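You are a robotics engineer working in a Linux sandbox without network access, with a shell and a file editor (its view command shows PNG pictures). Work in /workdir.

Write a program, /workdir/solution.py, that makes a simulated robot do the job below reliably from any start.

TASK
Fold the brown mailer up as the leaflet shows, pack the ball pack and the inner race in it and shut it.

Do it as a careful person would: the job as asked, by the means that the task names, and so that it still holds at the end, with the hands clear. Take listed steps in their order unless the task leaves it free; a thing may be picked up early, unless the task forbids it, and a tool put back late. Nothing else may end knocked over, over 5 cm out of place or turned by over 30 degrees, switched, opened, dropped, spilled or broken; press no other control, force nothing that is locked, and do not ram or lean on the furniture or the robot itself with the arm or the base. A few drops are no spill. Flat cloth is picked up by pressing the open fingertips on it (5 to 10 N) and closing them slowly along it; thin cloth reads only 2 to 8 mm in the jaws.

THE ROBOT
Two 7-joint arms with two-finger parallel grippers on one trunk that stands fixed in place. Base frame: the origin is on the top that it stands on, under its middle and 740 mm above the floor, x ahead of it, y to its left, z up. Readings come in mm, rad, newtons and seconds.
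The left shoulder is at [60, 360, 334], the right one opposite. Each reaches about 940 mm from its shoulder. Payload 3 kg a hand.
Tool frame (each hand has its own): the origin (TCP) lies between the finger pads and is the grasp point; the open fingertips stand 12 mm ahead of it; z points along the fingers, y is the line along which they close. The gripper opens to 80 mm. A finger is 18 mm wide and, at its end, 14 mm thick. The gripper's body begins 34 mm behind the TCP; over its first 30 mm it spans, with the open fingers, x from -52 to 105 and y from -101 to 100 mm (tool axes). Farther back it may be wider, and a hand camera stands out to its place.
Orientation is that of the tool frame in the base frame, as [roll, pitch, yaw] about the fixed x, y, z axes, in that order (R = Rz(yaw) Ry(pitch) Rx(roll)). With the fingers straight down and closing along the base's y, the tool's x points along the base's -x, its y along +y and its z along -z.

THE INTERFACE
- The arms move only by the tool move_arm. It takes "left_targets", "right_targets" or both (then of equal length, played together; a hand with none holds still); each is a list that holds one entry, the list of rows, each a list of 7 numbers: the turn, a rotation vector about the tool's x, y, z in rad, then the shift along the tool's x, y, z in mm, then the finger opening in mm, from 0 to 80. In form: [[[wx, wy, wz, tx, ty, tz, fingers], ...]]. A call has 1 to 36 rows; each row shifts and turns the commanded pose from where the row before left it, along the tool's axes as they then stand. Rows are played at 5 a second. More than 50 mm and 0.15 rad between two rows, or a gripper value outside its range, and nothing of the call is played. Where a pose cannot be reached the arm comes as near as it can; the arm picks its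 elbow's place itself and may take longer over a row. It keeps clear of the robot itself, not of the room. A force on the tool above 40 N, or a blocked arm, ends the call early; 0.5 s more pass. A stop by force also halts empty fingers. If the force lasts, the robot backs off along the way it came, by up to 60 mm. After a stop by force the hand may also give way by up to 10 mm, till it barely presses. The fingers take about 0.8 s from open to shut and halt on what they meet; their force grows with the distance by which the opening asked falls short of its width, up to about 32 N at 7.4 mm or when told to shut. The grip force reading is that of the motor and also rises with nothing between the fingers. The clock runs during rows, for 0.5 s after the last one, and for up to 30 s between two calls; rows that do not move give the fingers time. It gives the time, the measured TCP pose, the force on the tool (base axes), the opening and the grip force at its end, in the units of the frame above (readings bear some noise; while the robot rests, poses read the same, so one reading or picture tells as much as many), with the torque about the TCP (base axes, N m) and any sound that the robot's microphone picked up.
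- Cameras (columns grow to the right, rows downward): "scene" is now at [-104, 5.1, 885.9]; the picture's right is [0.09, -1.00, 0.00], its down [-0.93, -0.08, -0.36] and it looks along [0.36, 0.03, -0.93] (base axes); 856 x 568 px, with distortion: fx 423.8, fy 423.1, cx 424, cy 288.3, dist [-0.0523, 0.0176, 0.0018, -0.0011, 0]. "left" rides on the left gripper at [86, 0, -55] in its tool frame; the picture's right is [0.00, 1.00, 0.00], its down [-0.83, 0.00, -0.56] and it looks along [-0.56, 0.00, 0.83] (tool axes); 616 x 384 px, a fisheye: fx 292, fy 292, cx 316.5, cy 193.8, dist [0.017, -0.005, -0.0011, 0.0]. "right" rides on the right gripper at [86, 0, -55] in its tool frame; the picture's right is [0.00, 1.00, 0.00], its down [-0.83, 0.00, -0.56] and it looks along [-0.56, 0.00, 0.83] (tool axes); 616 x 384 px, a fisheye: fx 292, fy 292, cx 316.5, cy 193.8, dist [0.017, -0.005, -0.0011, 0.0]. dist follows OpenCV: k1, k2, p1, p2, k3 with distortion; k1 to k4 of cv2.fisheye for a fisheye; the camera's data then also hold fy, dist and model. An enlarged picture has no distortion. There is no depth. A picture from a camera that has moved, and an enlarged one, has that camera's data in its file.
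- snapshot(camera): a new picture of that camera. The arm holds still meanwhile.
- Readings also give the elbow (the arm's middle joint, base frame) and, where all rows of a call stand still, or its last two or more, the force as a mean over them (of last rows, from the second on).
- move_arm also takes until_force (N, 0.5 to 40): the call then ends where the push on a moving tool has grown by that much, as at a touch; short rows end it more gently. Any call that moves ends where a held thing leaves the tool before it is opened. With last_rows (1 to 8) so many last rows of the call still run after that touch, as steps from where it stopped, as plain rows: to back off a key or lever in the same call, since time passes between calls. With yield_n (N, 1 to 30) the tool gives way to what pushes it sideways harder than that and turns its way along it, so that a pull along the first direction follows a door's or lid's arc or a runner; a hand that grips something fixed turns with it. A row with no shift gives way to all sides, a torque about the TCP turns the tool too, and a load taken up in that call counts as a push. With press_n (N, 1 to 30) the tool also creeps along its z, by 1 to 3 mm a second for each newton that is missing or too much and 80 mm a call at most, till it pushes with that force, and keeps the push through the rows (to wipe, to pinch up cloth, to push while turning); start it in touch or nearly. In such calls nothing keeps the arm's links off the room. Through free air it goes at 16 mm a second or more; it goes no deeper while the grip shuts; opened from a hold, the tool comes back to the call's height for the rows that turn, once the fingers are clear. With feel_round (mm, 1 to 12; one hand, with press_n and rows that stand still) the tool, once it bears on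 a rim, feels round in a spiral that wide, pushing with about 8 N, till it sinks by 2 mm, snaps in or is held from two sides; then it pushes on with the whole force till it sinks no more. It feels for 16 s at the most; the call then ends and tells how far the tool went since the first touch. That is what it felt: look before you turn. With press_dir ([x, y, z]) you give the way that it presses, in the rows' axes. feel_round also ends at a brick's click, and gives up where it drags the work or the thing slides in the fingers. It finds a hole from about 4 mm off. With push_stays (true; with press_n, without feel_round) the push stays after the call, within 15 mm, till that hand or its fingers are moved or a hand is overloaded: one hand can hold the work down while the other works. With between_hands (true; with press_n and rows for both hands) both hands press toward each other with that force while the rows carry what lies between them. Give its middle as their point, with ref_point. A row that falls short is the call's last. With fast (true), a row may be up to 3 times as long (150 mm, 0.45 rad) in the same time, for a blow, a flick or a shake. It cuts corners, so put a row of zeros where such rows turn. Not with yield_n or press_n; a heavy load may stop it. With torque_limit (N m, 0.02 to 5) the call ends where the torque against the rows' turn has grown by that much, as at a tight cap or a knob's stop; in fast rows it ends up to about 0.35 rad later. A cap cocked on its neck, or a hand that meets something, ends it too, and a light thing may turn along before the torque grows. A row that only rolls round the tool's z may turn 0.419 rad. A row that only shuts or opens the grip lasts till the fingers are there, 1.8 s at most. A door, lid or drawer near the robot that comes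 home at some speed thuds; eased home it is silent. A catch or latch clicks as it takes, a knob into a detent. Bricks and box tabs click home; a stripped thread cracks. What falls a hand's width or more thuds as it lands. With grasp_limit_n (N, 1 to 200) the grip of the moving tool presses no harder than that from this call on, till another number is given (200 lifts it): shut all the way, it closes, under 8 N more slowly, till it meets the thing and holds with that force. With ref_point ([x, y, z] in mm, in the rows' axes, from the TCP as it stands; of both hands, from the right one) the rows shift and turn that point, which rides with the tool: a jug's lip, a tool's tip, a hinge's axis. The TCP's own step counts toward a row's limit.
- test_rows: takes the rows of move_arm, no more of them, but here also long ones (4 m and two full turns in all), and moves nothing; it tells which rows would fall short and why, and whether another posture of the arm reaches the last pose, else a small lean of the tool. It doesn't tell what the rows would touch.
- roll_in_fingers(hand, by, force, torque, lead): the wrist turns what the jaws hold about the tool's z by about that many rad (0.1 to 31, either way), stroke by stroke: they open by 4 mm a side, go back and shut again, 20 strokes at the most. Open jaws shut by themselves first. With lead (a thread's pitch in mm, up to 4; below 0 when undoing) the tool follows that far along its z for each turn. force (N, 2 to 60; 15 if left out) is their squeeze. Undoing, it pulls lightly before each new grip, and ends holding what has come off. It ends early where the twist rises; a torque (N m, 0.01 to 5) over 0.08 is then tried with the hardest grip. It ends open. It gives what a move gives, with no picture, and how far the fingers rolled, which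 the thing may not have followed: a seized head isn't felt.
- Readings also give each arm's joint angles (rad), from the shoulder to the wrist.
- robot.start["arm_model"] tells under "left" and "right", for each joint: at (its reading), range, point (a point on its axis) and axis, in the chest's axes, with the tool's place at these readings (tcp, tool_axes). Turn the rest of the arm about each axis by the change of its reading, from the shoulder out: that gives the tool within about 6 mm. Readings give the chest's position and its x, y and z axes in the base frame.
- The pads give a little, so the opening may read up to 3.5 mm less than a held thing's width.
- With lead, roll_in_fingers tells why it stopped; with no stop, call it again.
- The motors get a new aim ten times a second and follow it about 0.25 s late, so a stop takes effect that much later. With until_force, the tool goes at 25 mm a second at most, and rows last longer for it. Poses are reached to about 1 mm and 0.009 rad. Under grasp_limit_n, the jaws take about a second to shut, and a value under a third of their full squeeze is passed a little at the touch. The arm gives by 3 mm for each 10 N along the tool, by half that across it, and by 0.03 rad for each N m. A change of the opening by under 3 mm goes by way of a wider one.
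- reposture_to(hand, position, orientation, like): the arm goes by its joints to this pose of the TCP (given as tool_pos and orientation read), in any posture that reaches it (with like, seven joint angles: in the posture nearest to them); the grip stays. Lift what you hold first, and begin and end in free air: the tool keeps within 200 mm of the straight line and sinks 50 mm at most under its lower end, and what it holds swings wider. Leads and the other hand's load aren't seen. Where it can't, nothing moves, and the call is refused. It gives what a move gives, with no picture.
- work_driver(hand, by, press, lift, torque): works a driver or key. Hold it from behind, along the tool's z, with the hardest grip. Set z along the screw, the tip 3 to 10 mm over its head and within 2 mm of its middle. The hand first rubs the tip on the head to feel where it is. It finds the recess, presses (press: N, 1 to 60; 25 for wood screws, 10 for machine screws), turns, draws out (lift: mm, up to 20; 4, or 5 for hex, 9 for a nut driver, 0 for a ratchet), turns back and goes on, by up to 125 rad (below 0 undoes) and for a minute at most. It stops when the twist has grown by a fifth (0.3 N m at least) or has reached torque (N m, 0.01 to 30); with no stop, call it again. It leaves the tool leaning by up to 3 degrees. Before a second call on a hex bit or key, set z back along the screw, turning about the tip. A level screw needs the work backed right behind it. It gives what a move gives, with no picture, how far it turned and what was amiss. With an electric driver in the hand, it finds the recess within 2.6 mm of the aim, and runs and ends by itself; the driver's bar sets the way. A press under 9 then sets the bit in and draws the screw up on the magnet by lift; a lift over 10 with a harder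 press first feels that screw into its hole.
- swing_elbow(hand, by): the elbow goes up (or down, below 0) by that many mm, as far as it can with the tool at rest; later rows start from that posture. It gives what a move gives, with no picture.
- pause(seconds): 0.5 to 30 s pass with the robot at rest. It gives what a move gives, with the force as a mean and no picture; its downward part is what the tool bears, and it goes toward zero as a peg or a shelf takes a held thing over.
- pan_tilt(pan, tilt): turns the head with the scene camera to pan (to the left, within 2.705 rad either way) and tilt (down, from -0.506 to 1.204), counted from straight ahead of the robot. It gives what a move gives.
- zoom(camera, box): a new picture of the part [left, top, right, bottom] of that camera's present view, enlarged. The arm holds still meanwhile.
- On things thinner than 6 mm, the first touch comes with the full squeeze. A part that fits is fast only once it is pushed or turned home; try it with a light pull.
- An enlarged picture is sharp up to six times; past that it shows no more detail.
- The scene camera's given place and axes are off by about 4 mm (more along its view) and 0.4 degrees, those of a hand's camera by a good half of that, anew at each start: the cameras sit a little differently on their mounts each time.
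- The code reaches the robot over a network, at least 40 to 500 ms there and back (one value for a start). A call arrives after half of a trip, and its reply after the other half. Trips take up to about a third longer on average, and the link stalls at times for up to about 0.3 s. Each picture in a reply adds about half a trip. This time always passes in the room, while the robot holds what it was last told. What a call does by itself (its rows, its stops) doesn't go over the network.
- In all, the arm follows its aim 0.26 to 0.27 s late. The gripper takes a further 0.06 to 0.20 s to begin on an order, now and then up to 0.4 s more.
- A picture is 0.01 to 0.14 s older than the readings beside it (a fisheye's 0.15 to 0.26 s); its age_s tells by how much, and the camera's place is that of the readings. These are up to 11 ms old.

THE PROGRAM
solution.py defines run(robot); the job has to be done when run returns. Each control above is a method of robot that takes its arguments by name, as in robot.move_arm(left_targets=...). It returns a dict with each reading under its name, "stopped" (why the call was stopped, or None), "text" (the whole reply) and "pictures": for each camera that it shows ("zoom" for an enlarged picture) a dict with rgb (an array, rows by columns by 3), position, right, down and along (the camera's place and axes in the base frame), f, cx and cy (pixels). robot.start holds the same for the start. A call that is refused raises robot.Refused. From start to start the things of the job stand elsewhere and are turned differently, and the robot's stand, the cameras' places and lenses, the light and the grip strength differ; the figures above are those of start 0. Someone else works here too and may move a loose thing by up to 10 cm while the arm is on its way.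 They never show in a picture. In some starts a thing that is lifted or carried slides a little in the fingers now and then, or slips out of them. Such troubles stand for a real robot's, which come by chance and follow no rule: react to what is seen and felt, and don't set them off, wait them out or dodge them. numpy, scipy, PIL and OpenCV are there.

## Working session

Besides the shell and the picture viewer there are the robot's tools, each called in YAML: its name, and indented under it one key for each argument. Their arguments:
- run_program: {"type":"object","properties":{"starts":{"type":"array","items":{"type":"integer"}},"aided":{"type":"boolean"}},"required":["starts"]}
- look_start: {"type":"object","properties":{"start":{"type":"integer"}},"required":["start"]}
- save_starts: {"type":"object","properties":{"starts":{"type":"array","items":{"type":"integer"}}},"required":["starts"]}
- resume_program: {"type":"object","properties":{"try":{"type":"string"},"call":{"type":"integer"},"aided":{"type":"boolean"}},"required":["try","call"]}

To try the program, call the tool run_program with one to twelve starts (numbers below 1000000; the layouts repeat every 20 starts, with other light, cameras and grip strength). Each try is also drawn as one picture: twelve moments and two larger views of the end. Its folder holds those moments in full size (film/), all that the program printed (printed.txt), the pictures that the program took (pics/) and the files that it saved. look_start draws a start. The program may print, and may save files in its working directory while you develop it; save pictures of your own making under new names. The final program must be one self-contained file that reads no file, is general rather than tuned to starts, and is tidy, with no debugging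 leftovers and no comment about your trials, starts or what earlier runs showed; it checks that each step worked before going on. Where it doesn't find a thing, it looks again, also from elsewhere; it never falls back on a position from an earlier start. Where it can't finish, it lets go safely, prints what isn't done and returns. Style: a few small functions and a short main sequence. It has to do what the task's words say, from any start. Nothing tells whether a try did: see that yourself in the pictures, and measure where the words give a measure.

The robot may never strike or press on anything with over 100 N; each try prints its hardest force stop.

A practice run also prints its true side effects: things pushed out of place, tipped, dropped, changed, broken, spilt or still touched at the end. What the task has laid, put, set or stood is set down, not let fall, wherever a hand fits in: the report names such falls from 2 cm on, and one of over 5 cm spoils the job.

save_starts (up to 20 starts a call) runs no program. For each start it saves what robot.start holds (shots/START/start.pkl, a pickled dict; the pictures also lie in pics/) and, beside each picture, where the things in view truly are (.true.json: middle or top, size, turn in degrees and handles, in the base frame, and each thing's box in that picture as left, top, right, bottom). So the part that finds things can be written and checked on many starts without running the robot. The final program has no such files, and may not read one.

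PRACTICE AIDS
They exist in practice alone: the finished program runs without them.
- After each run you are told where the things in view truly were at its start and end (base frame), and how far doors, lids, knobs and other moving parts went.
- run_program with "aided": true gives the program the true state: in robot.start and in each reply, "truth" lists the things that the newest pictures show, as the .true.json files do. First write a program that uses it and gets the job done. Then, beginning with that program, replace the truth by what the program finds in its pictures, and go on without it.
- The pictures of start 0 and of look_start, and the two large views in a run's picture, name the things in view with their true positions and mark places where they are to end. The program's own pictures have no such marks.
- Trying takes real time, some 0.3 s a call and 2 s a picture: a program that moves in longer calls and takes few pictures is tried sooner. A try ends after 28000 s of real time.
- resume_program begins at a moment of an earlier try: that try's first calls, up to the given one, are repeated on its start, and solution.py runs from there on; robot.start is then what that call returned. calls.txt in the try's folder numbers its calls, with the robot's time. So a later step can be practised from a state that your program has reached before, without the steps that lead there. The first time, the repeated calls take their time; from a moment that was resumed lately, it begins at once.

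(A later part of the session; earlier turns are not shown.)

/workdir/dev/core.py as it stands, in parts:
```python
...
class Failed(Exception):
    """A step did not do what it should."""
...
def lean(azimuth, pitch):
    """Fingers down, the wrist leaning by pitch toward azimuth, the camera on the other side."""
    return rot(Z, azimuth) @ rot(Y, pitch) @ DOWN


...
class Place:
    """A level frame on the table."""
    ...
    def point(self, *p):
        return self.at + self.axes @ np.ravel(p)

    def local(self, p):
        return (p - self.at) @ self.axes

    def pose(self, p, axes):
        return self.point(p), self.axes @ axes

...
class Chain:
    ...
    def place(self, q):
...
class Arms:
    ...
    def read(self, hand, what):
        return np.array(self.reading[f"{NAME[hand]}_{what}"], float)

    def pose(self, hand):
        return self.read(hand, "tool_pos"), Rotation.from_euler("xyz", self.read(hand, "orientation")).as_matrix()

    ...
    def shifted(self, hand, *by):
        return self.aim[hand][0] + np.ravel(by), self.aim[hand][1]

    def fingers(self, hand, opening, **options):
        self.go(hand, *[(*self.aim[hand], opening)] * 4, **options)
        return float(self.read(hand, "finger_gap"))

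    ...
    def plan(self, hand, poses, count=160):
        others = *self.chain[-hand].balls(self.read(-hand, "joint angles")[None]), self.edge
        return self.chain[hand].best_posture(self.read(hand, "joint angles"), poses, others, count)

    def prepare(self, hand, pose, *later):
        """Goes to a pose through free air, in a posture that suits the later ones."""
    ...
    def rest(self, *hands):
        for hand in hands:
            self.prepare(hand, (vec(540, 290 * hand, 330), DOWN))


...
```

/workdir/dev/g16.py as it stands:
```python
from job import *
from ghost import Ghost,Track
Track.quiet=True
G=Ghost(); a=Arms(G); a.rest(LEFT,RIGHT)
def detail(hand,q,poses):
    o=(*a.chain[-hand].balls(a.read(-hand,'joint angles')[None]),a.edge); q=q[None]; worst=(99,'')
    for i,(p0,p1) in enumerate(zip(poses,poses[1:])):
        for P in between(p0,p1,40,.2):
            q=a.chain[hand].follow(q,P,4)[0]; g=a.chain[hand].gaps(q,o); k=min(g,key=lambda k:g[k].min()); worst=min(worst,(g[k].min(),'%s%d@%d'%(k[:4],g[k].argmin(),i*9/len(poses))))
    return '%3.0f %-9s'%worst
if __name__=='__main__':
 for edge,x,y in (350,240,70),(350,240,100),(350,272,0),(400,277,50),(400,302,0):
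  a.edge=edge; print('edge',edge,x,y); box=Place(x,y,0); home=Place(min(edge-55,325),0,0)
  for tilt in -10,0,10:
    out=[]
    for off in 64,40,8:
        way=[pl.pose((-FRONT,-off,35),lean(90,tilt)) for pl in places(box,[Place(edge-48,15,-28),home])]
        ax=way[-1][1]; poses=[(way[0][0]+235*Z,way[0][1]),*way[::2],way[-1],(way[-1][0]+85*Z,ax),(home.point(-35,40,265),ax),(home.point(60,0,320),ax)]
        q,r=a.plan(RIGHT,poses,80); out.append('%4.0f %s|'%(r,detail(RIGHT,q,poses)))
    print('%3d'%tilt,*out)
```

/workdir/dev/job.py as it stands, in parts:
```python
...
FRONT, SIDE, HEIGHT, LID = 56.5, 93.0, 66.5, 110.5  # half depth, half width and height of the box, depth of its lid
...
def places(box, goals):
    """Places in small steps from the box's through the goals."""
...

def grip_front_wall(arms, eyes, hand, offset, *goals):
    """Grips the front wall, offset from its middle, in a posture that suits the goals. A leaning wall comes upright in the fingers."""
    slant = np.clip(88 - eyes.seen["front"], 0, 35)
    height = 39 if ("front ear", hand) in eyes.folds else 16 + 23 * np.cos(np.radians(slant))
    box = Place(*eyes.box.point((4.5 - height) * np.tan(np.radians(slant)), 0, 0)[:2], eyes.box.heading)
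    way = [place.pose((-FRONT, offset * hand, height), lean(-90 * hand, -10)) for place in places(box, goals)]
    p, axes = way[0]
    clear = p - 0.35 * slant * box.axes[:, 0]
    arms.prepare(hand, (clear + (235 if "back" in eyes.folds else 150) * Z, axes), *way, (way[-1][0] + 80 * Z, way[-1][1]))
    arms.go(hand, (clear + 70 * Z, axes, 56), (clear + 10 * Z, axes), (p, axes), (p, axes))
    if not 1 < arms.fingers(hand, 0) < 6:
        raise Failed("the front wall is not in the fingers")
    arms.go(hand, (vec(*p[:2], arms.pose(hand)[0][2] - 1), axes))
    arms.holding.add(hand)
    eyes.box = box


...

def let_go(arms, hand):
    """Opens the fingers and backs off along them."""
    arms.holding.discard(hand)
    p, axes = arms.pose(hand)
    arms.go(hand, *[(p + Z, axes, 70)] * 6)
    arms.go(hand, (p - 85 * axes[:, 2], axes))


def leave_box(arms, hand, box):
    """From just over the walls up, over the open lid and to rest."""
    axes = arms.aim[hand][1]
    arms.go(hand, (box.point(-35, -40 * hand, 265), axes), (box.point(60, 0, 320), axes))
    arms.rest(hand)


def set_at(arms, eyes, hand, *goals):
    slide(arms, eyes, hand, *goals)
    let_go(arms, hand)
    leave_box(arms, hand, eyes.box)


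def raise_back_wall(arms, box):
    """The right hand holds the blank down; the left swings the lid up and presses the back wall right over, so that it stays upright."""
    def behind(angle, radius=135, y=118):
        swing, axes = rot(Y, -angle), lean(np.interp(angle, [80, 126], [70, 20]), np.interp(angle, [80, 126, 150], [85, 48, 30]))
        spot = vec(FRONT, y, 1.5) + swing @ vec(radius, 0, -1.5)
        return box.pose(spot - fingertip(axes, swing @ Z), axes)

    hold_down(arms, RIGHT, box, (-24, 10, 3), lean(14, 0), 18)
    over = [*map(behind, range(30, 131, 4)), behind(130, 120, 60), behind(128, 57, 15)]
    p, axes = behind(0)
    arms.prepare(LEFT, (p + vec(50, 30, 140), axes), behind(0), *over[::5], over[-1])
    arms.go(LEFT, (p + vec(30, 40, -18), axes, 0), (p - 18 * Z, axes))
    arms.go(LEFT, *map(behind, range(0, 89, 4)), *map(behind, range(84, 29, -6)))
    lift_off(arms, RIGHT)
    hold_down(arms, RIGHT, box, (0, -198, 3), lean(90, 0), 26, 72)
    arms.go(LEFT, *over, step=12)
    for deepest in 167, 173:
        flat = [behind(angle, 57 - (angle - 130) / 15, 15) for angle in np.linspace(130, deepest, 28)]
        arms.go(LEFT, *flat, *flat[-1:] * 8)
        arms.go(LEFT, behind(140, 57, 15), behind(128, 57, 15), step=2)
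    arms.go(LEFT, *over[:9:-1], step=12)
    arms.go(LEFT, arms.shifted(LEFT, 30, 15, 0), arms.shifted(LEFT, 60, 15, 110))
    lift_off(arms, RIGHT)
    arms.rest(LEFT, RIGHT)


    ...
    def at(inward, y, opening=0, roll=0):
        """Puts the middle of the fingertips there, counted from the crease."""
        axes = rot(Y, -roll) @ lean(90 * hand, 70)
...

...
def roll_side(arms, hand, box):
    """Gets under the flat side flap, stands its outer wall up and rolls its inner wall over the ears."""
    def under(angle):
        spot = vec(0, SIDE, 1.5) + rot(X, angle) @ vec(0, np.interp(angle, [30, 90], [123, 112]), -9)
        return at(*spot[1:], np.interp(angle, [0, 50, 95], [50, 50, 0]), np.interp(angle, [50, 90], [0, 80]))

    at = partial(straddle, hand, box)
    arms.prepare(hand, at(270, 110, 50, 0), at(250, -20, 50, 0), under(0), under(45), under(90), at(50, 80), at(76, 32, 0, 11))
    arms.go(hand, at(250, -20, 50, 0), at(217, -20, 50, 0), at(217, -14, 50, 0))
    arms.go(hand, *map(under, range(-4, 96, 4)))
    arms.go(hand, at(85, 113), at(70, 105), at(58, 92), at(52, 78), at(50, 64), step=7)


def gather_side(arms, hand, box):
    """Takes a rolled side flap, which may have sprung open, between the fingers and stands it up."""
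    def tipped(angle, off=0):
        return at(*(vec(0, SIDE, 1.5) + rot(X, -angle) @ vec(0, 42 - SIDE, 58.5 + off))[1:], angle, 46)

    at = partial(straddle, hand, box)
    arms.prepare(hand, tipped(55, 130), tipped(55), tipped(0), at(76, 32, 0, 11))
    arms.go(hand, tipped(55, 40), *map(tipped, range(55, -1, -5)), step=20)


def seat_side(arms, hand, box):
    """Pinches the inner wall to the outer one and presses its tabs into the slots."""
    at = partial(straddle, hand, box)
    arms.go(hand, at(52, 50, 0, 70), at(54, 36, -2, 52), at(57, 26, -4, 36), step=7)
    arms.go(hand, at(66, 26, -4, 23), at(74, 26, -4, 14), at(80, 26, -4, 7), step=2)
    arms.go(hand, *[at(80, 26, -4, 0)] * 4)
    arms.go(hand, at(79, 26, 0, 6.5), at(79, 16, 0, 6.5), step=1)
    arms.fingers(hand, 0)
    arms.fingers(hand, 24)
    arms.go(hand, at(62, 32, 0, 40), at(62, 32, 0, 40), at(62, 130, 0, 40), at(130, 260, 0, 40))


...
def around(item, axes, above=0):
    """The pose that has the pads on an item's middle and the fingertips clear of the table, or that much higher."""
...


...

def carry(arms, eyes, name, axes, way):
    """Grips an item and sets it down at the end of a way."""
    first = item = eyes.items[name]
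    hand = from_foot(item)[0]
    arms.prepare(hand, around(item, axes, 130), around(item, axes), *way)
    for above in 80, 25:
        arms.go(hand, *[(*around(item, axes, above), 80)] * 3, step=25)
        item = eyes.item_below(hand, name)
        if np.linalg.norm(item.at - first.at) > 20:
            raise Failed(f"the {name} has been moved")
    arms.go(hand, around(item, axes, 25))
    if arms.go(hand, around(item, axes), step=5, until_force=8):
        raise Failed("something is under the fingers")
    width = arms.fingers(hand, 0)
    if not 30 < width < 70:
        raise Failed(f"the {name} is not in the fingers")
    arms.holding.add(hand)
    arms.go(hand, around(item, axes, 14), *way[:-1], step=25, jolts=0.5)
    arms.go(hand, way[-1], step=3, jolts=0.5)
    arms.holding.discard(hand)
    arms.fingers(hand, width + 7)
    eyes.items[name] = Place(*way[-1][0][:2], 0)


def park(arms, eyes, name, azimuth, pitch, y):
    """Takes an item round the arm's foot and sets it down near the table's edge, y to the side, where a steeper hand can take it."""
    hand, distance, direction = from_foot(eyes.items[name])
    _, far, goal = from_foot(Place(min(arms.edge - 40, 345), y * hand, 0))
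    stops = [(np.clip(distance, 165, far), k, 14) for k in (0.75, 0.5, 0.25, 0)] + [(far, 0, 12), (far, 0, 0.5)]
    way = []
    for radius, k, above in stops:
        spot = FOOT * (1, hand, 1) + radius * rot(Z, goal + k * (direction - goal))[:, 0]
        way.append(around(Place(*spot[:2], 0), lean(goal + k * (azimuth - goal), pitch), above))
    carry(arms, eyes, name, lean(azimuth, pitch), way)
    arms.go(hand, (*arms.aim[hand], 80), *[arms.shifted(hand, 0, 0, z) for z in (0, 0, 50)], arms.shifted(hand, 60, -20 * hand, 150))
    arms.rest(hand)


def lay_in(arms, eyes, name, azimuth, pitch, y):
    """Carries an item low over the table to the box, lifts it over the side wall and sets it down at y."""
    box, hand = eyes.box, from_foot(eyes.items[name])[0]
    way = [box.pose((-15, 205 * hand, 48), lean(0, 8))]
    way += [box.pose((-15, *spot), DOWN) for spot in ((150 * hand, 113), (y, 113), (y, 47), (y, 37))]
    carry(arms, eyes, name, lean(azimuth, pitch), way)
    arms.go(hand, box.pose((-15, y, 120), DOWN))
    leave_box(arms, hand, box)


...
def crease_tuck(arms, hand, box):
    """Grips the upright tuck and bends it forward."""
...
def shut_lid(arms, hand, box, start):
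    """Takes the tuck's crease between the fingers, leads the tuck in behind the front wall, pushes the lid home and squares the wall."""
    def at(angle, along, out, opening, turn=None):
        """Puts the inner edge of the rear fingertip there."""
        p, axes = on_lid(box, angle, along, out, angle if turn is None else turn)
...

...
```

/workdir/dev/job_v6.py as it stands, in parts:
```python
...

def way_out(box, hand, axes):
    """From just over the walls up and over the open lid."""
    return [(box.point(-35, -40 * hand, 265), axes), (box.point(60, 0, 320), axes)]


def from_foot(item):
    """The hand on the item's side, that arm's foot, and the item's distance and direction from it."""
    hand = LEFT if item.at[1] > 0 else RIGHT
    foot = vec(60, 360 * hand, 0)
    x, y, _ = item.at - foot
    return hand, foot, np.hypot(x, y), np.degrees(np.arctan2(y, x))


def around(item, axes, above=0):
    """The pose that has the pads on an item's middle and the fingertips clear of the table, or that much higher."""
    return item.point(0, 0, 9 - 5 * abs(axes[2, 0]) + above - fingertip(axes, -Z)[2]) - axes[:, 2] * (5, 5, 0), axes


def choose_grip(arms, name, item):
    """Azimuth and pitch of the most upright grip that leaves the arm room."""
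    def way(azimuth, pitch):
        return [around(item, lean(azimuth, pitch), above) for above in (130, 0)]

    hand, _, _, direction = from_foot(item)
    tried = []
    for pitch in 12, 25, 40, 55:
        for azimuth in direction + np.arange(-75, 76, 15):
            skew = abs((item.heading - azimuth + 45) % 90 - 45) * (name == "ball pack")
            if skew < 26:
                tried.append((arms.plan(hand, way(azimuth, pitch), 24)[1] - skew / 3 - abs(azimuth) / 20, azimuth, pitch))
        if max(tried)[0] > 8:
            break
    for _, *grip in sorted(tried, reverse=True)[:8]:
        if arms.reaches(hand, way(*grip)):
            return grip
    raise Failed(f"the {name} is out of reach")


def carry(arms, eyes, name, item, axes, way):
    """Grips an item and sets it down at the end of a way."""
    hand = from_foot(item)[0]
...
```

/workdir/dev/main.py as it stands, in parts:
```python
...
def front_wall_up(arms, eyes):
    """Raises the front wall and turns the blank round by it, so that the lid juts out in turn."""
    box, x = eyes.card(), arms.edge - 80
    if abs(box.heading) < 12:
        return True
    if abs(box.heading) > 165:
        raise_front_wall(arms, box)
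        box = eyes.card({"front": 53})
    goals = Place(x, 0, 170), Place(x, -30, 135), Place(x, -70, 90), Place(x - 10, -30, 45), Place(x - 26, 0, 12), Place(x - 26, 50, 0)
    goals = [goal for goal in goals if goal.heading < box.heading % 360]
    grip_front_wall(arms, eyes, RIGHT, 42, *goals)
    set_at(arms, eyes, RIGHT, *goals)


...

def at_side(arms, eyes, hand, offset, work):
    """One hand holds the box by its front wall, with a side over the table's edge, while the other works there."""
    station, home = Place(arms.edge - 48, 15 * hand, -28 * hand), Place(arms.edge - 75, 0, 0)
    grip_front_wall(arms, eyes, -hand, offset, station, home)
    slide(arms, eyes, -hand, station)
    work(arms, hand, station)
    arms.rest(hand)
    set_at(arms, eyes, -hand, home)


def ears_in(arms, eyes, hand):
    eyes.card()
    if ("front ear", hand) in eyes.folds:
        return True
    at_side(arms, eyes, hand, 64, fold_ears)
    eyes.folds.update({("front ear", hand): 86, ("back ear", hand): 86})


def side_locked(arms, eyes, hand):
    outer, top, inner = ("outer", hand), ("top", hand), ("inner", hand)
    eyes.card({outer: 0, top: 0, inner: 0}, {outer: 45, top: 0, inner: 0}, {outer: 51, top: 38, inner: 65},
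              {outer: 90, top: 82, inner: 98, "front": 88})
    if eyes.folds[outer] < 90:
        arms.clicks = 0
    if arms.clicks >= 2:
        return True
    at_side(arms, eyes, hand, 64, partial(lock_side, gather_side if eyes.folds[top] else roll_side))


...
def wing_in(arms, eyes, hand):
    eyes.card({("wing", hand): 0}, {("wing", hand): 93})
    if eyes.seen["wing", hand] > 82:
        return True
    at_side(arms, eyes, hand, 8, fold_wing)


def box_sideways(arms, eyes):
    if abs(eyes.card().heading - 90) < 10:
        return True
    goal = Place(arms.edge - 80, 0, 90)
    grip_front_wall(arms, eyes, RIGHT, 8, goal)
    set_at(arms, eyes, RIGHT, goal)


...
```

```bash
cd /workdir/dev; python - <<'E'
s=open('job.py').read()
a=s.index('def grip_front_wall('); b=s.index('def raise_back_wall(')
s=s[:a]+'''def way_out(box, hand, axes):
    """From just over the walls up and forward, clear of the open lid."""
    p = box.point(-55, -60 * hand * box.axes[0, 0], 265)
    return [(p, axes), (p + vec(115, 0, 55), axes)]


def grip_front_wall(arms, eyes, hand, offset, tilt, *goals):
    """Grips the front wall, offset from its middle, in a posture that suits the goals. A leaning wall comes upright in the fingers."""
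    slant = np.clip(88 - eyes.seen["front"], 0, 35)
    height = 39 if tilt < 0 and "back" in eyes.folds else 16 + 23 * np.cos(np.radians(slant))
    box = Place(*eyes.box.point((4.5 - height) * np.tan(np.radians(slant)), 0, 0)[:2], eyes.box.heading)
    way = [place.pose((-FRONT, offset * hand, height), lean(-90 * hand, tilt)) for place in places(box, goals)]
    (p, axes), (last, last_axes) = way[0], way[-1]
    clear = p - 0.35 * slant * box.axes[:, 0]
    before, after = [(clear + 150 * Z, axes)], [(last + 85 * Z, last_axes)]
    if "back" in eyes.folds:
        before, after = way_out(eyes.box, hand, axes)[::-1], after + way_out(goals[-1], hand, last_axes)
    arms.prepare(hand, *before, (clear + 80 * Z, axes), *way[::2], *after)
    arms.go(hand, *before, (clear + 80 * Z, axes, 56), (clear + 10 * Z, axes), (p, axes), (p, axes))
    if not 1 < arms.fingers(hand, 0) < 6:
        raise Failed("the front wall is not in the fingers")
    arms.go(hand, (vec(*p[:2], arms.pose(hand)[0][2] - 1), axes))
    arms.holding.add(hand)
    eyes.box = box


def slide(arms, eyes, hand, *goals):
    """Takes the gripped box through the goals."""
    p, axes = eyes.box.local(arms.aim[hand][0]), eyes.box.axes.T @ arms.aim[hand][1]
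    arms.go(hand, *[place.pose(p + Z, axes) for place in places(eyes.box, goals)], goals[-1].pose(p, axes))
    eyes.box = goals[-1]


def let_go(arms, hand):
    arms.holding.discard(hand)
    p, axes = arms.pose(hand)
    arms.go(hand, *[(p + Z, axes, 70)] * 6)


def leave_at(arms, eyes, hand, *goals):
    slide(arms, eyes, hand, *goals)
    let_go(arms, hand)
    arms.go(hand, arms.shifted(hand, 0, 0, 85), *way_out(eyes.box, hand, arms.aim[hand][1]) * ("back" in eyes.folds))
    arms.rest(hand)


'''+s[b:]
s=s.replace('''    carry(arms, eyes, name, lean(azimuth, pitch), way)
    arms.go(hand, box.pose((-15, y, 120), DOWN))
    leave_box(arms, hand, box)
''','''    out = box.pose((-15, y, 120), DOWN), *way_out(box, hand, way[-1][1])
    carry(arms, eyes, name, lean(azimuth, pitch), way, out)
    arms.go(hand, *out)
    arms.rest(hand)
''')
s=s.replace('def carry(arms, eyes, name, axes, way):\n    """Grips an item and sets it down at the end of a way."""','def carry(arms, eyes, name, axes, way, later=()):\n    """Grips an item and sets it down at the end of a way."""').replace("around(item, axes), *way)\n    for above","around(item, axes), *way, *later)\n    for above")
s=s.replace("at(50, 80), at(76, 32, 0, 11))","at(50, 80), at(76, 32, 0, 11), at(170, 210))").replace("tipped(0), at(76, 32, 0, 11))","tipped(0), at(76, 32, 0, 11), at(170, 210))").replace("at(130, 260, 0, 40)","at(180, 210, 0, 40)")
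s=s.replace('''                let_go(arms, hand)
                p, axes = arms.aim[hand]
                arms.go(hand, (vec(*p[:2], max(p[2], 300 if abs(p[1]) < 200 else 180)), axes))''','''                let_go(arms, hand)
                p, axes = arms.shifted(hand, -70 * arms.aim[hand][1][:, 2])
                arms.go(hand, (p, axes), (vec(max(p[0], 270), p[1], max(p[2], 290 if abs(p[1]) < 200 else 180)), axes))''')
open('job.py','w').write(s)
s=open('main.py').read()
s=s.replace('''    goals = Place(x, 0, 170), Place(x, -30, 135), Place(x, -70, 90), Place(x - 10, -30, 45), Place(x - 26, 0, 12), Place(x - 26, 50, 0)
''','''    end = np.interp(arms.edge, [350, 400, 450], [265, 294, 320])
    goals = Place(x, 0, 170), Place(x, -30, 135), Place(x, -70, 90), Place(x - 10, -30, 45), Place(end, 0, 12), Place(end, 255 - 0.7 * end, 0)
''').replace("RIGHT, 42, *goals","RIGHT, 42, -10, *goals").replace("set_at(","leave_at(")
s=s.replace("def at_side(arms, eyes, hand, offset, work):","def at_side(arms, eyes, hand, offset, tilt, work):").replace("Place(arms.edge - 75, 0, 0)","Place(min(arms.edge - 52, 335), 0, 0)").replace("-hand, offset, station","-hand, offset, tilt, station")
s=s.replace("hand, 64, fold_ears","hand, 25, 10, fold_ears").replace("hand, 64, partial","hand, 64, -10, partial").replace("hand, 8, fold_wing","hand, 8, -10, fold_wing").replace("Place(arms.edge - 80, 0, 90)","Place(min(arms.edge - 55, 320), 0, 90)").replace("RIGHT, 8, goal","RIGHT, 8, -10, goal")
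open('main.py','w').write(s)
E
export OMP_NUM_THREADS=1 OPENBLAS_NUM_THREADS=1; (python g15.py 400 v > /tmp/g400.txt 2>&1 &  python g15.py 350 v > /tmp/g350.txt 2>&1; wait); cut -c1-170 /tmp/g400.txt; echo; cut -c1-170 /tmp/g350.txt
```

```text
inner race [ 224. -289.    0.] [23. 40.]
ball pack [225. 319.   0.] [ 1. 40.]
  [arm] park:298/carry:269 {'l stops': 12} {'l': [0.1, -0.3, -0.0, 3.0, 0.1, 1.2, 0.1]}
  [arm] grip_front:90 {'astray': 74} {}
  [arm] leave_at:116 {'astray': 74} {}
  [arm] raise_back:133/hold_down:30 {'r stops': 7} {'r': [0.7, -0.3, 0.0, 3.0, 0.0, 0.5, -0.8]}
  [arm] raise_back:141/lift_off:38 {'r stops': 7} {'r': [0.7, -0.2, 0.0, 3.0, 0.0, 0.4, -0.8]}
  [arm] raise_back:142 {'r stops': 14} {'r': [0.1, -0.2, -0.0, 2.3, -0.0, 1.0, 0.1]}
inner race [ 348. -345.    0.] [ 3. 12.]
ball pack [348. 345.   0.] [-3. 12.]
  [arm] shut_lid:354 {'r cell': -68, 'r twist': -88} {'r': [-1.6, 0.6, 2.3, 2.9, -0.3, 0.4, 1.0]}
The mailer is folded, packed and shut.
{'l stops': (11, 'carry:271'), 'r stops': (7, 'hold_down:30'), 'r cell': (-68, 'shut_lid:354'), 'r twist': (-88, 'shut_lid:354')}

inner race [ 224. -289.    0.] [23. 40.]
ball pack [225. 319.   0.] [ 1. 40.]
  [arm] park:298/carry:269 {'l stops': 12} {'l': [0.1, -0.3, -0.0, 3.0, 0.1, 1.2, 0.1]}
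  [arm] grip_front:90 {'astray': 89} {}
  [arm] leave_at:116 {'astray': 84} {}
  [arm] raise_back:126/hold_down:30 {'astray': 74} {}
  [arm] raise_back:133/hold_down:30 {'r stops': 4} {'r': [0.8, -0.3, 0.0, 3.0, 0.0, 0.5, -0.7]}
  [arm] raise_back:141/lift_off:38 {'r stops': 4} {'r': [0.8, -0.2, 0.0, 3.0, 0.0, 0.4, -0.7]}
  [arm] raise_back:142 {'r stops': 12} {'r': [0.1, -0.2, -0.0, 2.3, -0.0, 1.0, 0.1]}
  [arm] grip_front:91 {'r mast': 11} {'r': [0.5, 0.5, 0.7, 2.5, -0.7, 0.6, 0.2]}
  [arm] leave_at:115 {'r mast': 11} {'r': [-0.1, -0.0, 1.0, 2.1, -0.1, 1.2, -0.5]}
  [arm] grip_front:91 {'r stops': 10} {'r': [0.4, 0.4, 0.9, 2.8, 1.1, -0.3, -1.5]}
  [arm] leave_at:115 {'r stops': 13} {'r': [0.6, -0.2, 0.3, 2.3, 0.2, 0.8, -0.8]}
inner race [ 313. -345.    0.] [ 3. 25.]
  [arm] lay_in:309/carry:282 {'r stops': 2} {'r': [0.6, 0.3, 0.3, 2.7, -0.5, 0.2, 1.3]}
ball pack [313. 345.   0.] [-3. 25.]
  [arm] lay_in:309/carry:282 {'l stops': 3} {'l': [0.4, 0.3, 0.4, 2.7, -0.6, 0.2, 1.4]}
  [arm] crease_tuc:333 {'astray': 72} {}
The mailer is folded, packed and shut.
{'l stops': (3, 'carry:282'), 'r stops': (2, 'carry:282'), 'r mast': (11, 'grip_front:91')}
```

```bash
cd /workdir/dev; cat > g18.py <<'E'
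from g16 import *
import job
class Stop(Exception): pass
def prep(hand,*poses):
    out=[]
    for n in 160,600:
        q,r=a.plan(hand,poses,n); out+=['%4.0f'%r,detail(hand,q,poses),q.round(1).tolist()]
    print('  ',*out); raise Stop
a.prepare=prep
for x in 295,320,345:
  for y in 0,20,45:
    a.edge=x+60; print(x,y)
    for f in (lambda b:crease_tuck(a,RIGHT,b)),(lambda b:shut_lid(a,RIGHT,b,0)),(lambda b:shut_lid(a,RIGHT,b,50)):
        try: f(Place(x,y,90))
        except Stop: pass
E
python g18.py
```

```text
295 0
     17  17 stop3@5   [0.3, -0.2, 0.7, 2.4, 0.2, 1.0, 0.9]   17  17 stop3@5   [0.3, -0.2, 0.8, 2.4, 0.2, 1.0, 0.9]
    -37  31 stop3@3   [1.3, -0.1, -0.2, 2.3, -0.0, 1.0, 1.1]  -37  31 stop3@3   [1.3, -0.1, -0.2, 2.3, -0.0, 1.0, 1.1]
    -28 -13 stop5@5   [-0.1, -0.8, 0.8, 3.0, 1.7, 1.2, -0.6]  -28 -13 stop5@5   [-0.1, -0.8, 0.8, 3.0, 1.7, 1.2, -0.6]
295 20
     21  21 stop3@5   [-0.0, -0.2, 1.1, 2.3, 0.2, 1.0, 0.9]   21  21 stop3@5   [0.0, -0.2, 1.0, 2.3, 0.2, 1.0, 0.9]
    -34  37 stop3@3   [1.3, -0.0, -0.1, 2.2, -0.0, 1.0, 1.1]  -34  37 stop3@3   [1.2, -0.0, -0.1, 2.2, -0.0, 1.0, 1.1]
    -28 -19 stop5@5   [-0.1, -0.7, 0.8, 3.0, 1.7, 1.1, -0.5]  -28 -21 stop5@5   [-0.1, -0.7, 0.8, 3.0, 1.7, 1.1, -0.5]
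295 45
     12  28 stop3@5   [-0.1, -0.1, 1.2, 2.2, 0.1, 1.0, 1.0]   12  28 stop3@5   [-0.1, -0.1, 1.1, 2.2, 0.1, 1.0, 1.0]
    -28  45 stop3@3   [1.3, 0.0, -0.2, 2.1, 0.0, 1.0, 1.1]  -23  33 mast5@0   [2.2, 0.1, -1.1, 2.1, 0.1, 1.0, 1.1]
    -12  28 stop3@0   [0.9, -0.4, -0.0, 2.9, 1.6, 0.5, -0.6]  -12  28 stop3@0   [0.9, -0.4, -0.0, 2.9, 1.6, 0.5, -0.6]
320 0
     27  27 stop3@5   [0.1, -0.2, 0.9, 2.3, 0.2, 1.0, 0.9]   26  27 stop3@5   [0.2, -0.2, 0.8, 2.3, 0.2, 1.0, 0.9]
    -26  41 stop3@5   [0.0, -0.1, 1.0, 2.2, 0.1, 1.0, 1.0]  -26  41 stop3@5   [0.0, -0.1, 1.0, 2.2, 0.1, 1.0, 1.0]
    -22  20 cell1@0   [0.9, -0.5, -0.3, 3.0, 1.4, 0.5, -0.6]  -22  18 cell1@0   [1.0, -0.5, -0.3, 3.0, 1.4, 0.5, -0.6]
320 20
     30  31 stop3@5   [-0.0, -0.1, 1.0, 2.3, 0.2, 1.0, 0.9]   31  31 stop3@5   [-0.1, -0.2, 1.1, 2.3, 0.2, 1.0, 0.9]
    -19  42 stop3@3   [2.1, -0.0, -1.0, 2.2, -0.0, 1.0, 1.1]  -19  42 stop3@3   [2.1, -0.0, -1.0, 2.2, -0.0, 1.0, 1.1]
     -5  27 stop3@0   [1.0, -0.5, -0.3, 2.9, 1.5, 0.5, -0.6]   -5  27 stop3@0   [1.0, -0.5, -0.3, 2.9, 1.5, 0.5, -0.6]
320 45
     14  38 stop3@5   [-0.1, -0.0, 1.2, 2.2, 0.0, 1.0, 1.0]   14  38 stop3@5   [-0.1, -0.0, 1.1, 2.2, 0.0, 1.0, 1.0]
     -6  46 elbo0@5   [2.1, 0.1, -1.0, 2.1, 0.1, 1.0, 1.0]   -2  42 elbo0@5   [2.2, 0.2, -1.2, 2.1, 0.2, 1.0, 1.0]
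      7  35 stop3@0   [1.0, -0.4, -0.3, 2.9, 1.6, 0.5, -0.6]    7  35 stop3@0   [1.0, -0.4, -0.3, 2.9, 1.6, 0.5, -0.6]
345 0
     37  37 stop3@5   [-0.1, -0.2, 1.0, 2.3, 0.2, 1.0, 0.8]   37  37 stop3@5   [-0.1, -0.2, 1.1, 2.3, 0.2, 1.0, 0.8]
     -4  39 elbo0@5   [1.9, -0.0, -0.9, 2.2, -0.0, 1.0, 1.0]   -4  39 elbo0@5   [1.9, -0.0, -0.9, 2.2, -0.0, 1.0, 1.0]
      6  30 stop3@0   [0.8, -0.4, -0.3, 2.9, 1.4, 0.6, -0.6]    6  30 stop3@0   [0.8, -0.4, -0.3, 2.9, 1.4, 0.6, -0.6]
345 20
     37  41 stop3@5   [-0.1, -0.1, 1.1, 2.2, 0.1, 1.0, 0.9]   37  41 stop3@5   [-0.1, -0.1, 1.1, 2.2, 0.1, 1.0, 0.9]
      5  39 elbo0@5   [2.1, 0.1, -1.0, 2.1, 0.1, 1.0, 1.0]    9  35 elbo0@5   [2.2, 0.1, -1.2, 2.1, 0.1, 1.0, 1.0]
     19  35 stop3@0   [0.9, -0.4, -0.2, 2.8, 1.5, 0.6, -0.6]   19  35 stop3@0   [0.9, -0.4, -0.2, 2.8, 1.5, 0.6, -0.6]
345 45
     19  43 stop3@5   [1.5, 0.0, -0.5, 2.1, 0.0, 1.0, 1.0]   19  43 stop3@5   [1.6, 0.0, -0.5, 2.1, 0.0, 1.0, 1.0]
     11  36 elbo0@5   [2.0, 0.2, -1.0, 2.0, 0.2, 1.0, 0.9]   20  27 elbo0@5   [2.2, 0.3, -1.3, 2.0, 0.3, 1.0, 0.8]
     23  43 stop3@0   [1.0, -0.3, -0.3, 2.8, 1.5, 0.5, -0.6]   23  43 stop3@0   [1.0, -0.3, -0.3, 2.8, 1.5, 0.5, -0.6]
```

```bash
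cd /workdir/dev; sed -i 's/for n in 160,600:/for n in 160,:/; s/for x in 295,320,345:/for x,hd in (295,90),(320,90),(295,70),(320,70),(295,50):/; s/for y in 0,20,45:/for y in 40,80,120:/; s/print(x,y)/print(); print(x,y,hd,end=" ")/; s/f(Place(x,y,90))/f(Place(x,y,hd))/; s/print(.  .,\*out); raise/print(*out,end="|"); raise/; s/,q.round(1).tolist()\]/,"%.1f"%q[2]]/' g18.py; python g18.py
```

```text
295 40 90   14  26 stop3@5   1.1| -29  43 stop3@3   -0.1| -16  26 stop3@0   -0.0|
295 80 90   -6  31 mast5@0   -1.0| -10  28 mast5@0   -1.0|   0  43 stop3@0   -0.4|
295 120 90    3  20 mast4@0   -1.0|  -2   7 mast4@0   -1.0|  12  33 elbo0@5   -0.5|
320 40 90   22  36 stop3@5   1.2|  -8  46 elbo0@5   -1.0|   6  34 stop3@0   -0.2|
320 80 90   14  42 stop3@5   -1.0|   5  36 elbo0@5   -1.0|  18  43 elbo0@5   -0.4|
320 120 90   16  23 mast4@0   -1.0|  10  21 mast4@0   -0.9|  22  27 elbo0@5   -0.4|
295 40 70  -73 -49 stop4@3   1.4| -79 -56 twis0@5   1.5| -31   2 stop5@5   0.2|
295 80 70  -83 -49 twis0@3   1.6|-100 -77 mast4@0   1.6| -34  -7 stop5@5   0.2|
295 120 70  -95 -76 twis0@1   1.8|-109 -108 stop5@3   0.0| -43 -17 stop5@5   0.2|
320 40 70  -71 -53 mast4@0   1.5| -82 -59 twis0@5   1.6| -18  -2 stop5@5   0.4|
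320 80 70  -77 -52 mast4@0   1.6|-103 -103 stop5@3   0.4| -26 -11 stop5@5   0.3|
320 120 70  -94 -63 mast4@0   1.7| -99 -98 stop5@3   0.1| -37 -21 stop5@5   0.3|
295 40 50  -64 -53 stop4@3   1.7| -60 -47 stop6@0   1.6| -28   1 stop4@5   -0.2|
295 80 50  -54 -43 stop6@0   1.6| -53 -44 stop6@0   1.6| -28 -10 stop4@5   -0.4|
295 120 50  -48 -39 stop6@0   1.5| -48 -38 stop6@0   1.5| -41 -29 stop4@5   -0.7|
```

```bash
cd /workdir/dev; sed -i 's/for x,hd in .*:/for x,hd in (295,100),(320,100),(295,112),(320,112),(295,125),(320,125):/; s/for y in 40,80,120:/for y in -20,20,60:/' g18.py; python g18.py
```

```text
295 -20 100   31  31 stop3@5   0.1|   1  38 stop3@3   -0.0| -25  15 cell3@0   -0.3|
295 20 100   38  38 stop3@5   0.8|  -4  48 stop3@3   0.0|   1  28 stop3@0   -0.3|
295 60 100   34  48 stop3@5   1.1|  16  28 mast5@0   -1.0|  25  40 stop3@0   -0.2|
320 -20 100   41  41 stop3@5   0.2|  17  46 stop3@3   -0.1|  -1  27 stop3@0   -0.3|
320 20 100   45  48 stop3@5   1.0|  16  53 elbo0@5   -0.6|  24  37 stop3@0   -0.3|
320 60 100   30  55 stop3@5   -0.0|  29  37 elbo0@5   -0.9|  39  48 stop3@0   -0.3|
295 -20 112   45  46 stop3@1   -0.0|  33  44 stop3@5   -0.1|  15  36 stop3@0   -0.3|
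295 20 112   45  59 stop3@3   -0.0|  30  57 stop3@5   -0.0|  36  44 stop3@0   -0.3|
295 60 112   44  54 mast5@0   0.0|  36  44 mast5@0   -0.4|  45  55 stop3@0   -0.4|
320 -20 112   45  55 stop3@1   0.0|  38  51 stop3@5   -0.0|  33  46 stop3@0   -0.4|
320 20 112   45  67 stop3@3   0.0|  40  49 elbo0@5   -0.5|  45  54 stop3@0   -0.4|
320 60 112   45  68 mast5@0   -0.0|  41  45 elbo0@5   -0.5|  45  56 elbo0@5   -0.2|
295 -20 125   45  54 stop3@1   0.2|  43  49 stop3@5   -0.0|  43  49 stop3@5   -0.6|
295 20 125   45  63 mast5@0   0.0|  43  56 mast5@0   0.0|  45  62 stop3@5   -0.2|
295 60 125   45  50 mast5@0   0.0|  38  41 mast5@0   -0.4|  45  68 elbo0@5   -0.0|
320 -20 125   45  62 stop3@1   0.0|  44  57 stop3@5   -0.0|  45  57 stop3@5   -0.5|
320 20 125   45  71 elbo0@3   -0.0|  44  66 mast5@0   0.0|  45  69 stop3@5   -0.0|
320 60 125   45  63 mast5@0   -0.0|  45  54 mast5@0   0.0|  45  61 elbo0@5   0.0|
```

```bash
cd /workdir/dev; sed -i 's/box.pose((-15, 205 \* hand, 48), lean(0, 8))/box.pose((10, 195 * hand, 48), lean(0, 8))/' job.py; sed -i 's/255 - 0.7 \* end/285 - 0.8 * end/; s/320), 0, 90)/320), 0, 115)/; s/heading - 90) < 10/heading - 115) < 12/' main.py
export OMP_NUM_THREADS=1 OPENBLAS_NUM_THREADS=1; (python g15.py 400 v > /tmp/g400.txt 2>&1 &  python g15.py 350 v > /tmp/g350.txt 2>&1; wait); cut -c1-170 /tmp/g400.txt; echo; cut -c1-170 /tmp/g350.txt;  python g15.py 450 | tail -1
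```

```text
inner race [ 224. -289.    0.] [23. 40.]
ball pack [225. 319.   0.] [ 1. 40.]
  [arm] park:298/carry:269 {'l stops': 12} {'l': [0.1, -0.3, -0.0, 3.0, 0.1, 1.2, 0.1]}
  [arm] grip_front:90 {'astray': 74} {}
  [arm] leave_at:116 {'astray': 75} {}
  [arm] raise_back:133/hold_down:30 {'r stops': 7} {'r': [0.7, -0.3, 0.0, 3.0, 0.0, 0.5, -0.8]}
  [arm] raise_back:141/lift_off:38 {'r stops': 7} {'r': [0.7, -0.2, 0.0, 3.0, 0.0, 0.4, -0.8]}
  [arm] raise_back:142 {'r stops': 15} {'r': [0.1, -0.2, -0.0, 2.3, -0.0, 1.0, 0.1]}
inner race [ 348. -345.    0.] [ 3. 12.]
ball pack [348. 345.   0.] [-3. 12.]
The mailer is folded, packed and shut.
{'l stops': (11, 'carry:271'), 'r stops': (7, 'hold_down:30')}

inner race [ 224. -289.    0.] [23. 40.]
ball pack [225. 319.   0.] [ 1. 40.]
  [arm] park:298/carry:269 {'l stops': 12} {'l': [0.1, -0.3, -0.0, 3.0, 0.1, 1.2, 0.1]}
  [arm] grip_front:90 {'astray': 89} {}
  [arm] leave_at:116 {'astray': 84} {}
  [arm] raise_back:126/hold_down:30 {'astray': 74} {}
  [arm] raise_back:130 {'l cell': 13} {'l': [-0.1, 1.0, 0.0, 2.0, 1.1, 1.5, 0.2]}
  [arm] raise_back:133/hold_down:30 {'r stops': 5} {'r': [0.9, -0.3, 0.0, 3.0, 0.0, 0.5, -0.7]}
  [arm] raise_back:141/lift_off:38 {'r stops': 5} {'r': [0.8, -0.2, 0.0, 3.0, 0.0, 0.4, -0.7]}
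  [arm] raise_back:142 {'r stops': 13} {'r': [0.1, -0.2, -0.0, 2.3, -0.0, 1.0, 0.1]}
  [arm] grip_front:91 {'r mast': 11} {'r': [0.5, 0.5, 0.7, 2.4, -0.7, 0.6, 0.2]}
  [arm] leave_at:115 {'r mast': 11} {'r': [-0.1, -0.0, 1.0, 2.1, -0.1, 1.2, -0.5]}
  [arm] grip_front:91 {'r stops': 10} {'r': [0.4, 0.4, 0.9, 2.8, 1.1, -0.3, -1.5]}
  [arm] leave_at:115 {'r stops': 13} {'r': [0.6, -0.2, 0.3, 2.3, 0.2, 0.8, -0.8]}
inner race [ 313. -345.    0.] [ 3. 25.]
  [arm] lay_in:309/carry:282 {'r stops': 3} {'r': [0.6, 0.3, 0.3, 2.7, -0.5, 0.2, 1.3]}
ball pack [313. 345.   0.] [-3. 25.]
  [arm] lay_in:309/carry:282 {'l stops': 5} {'l': [0.3, 0.3, 0.6, 2.6, -0.7, 0.3, 1.5]}
The mailer is folded, packed and shut.
{'l stops': (5, 'carry:282'), 'l cell': (13, 'raise_back:130'), 'r stops': (3, 'carry:282'), 'r mast': (11, 'grip_front:91')}
{'l stops': (11, 'carry:271'), 'l table': (14, 'raise_back:130'), 'r stops': (10, 'hold_down:30')}
```

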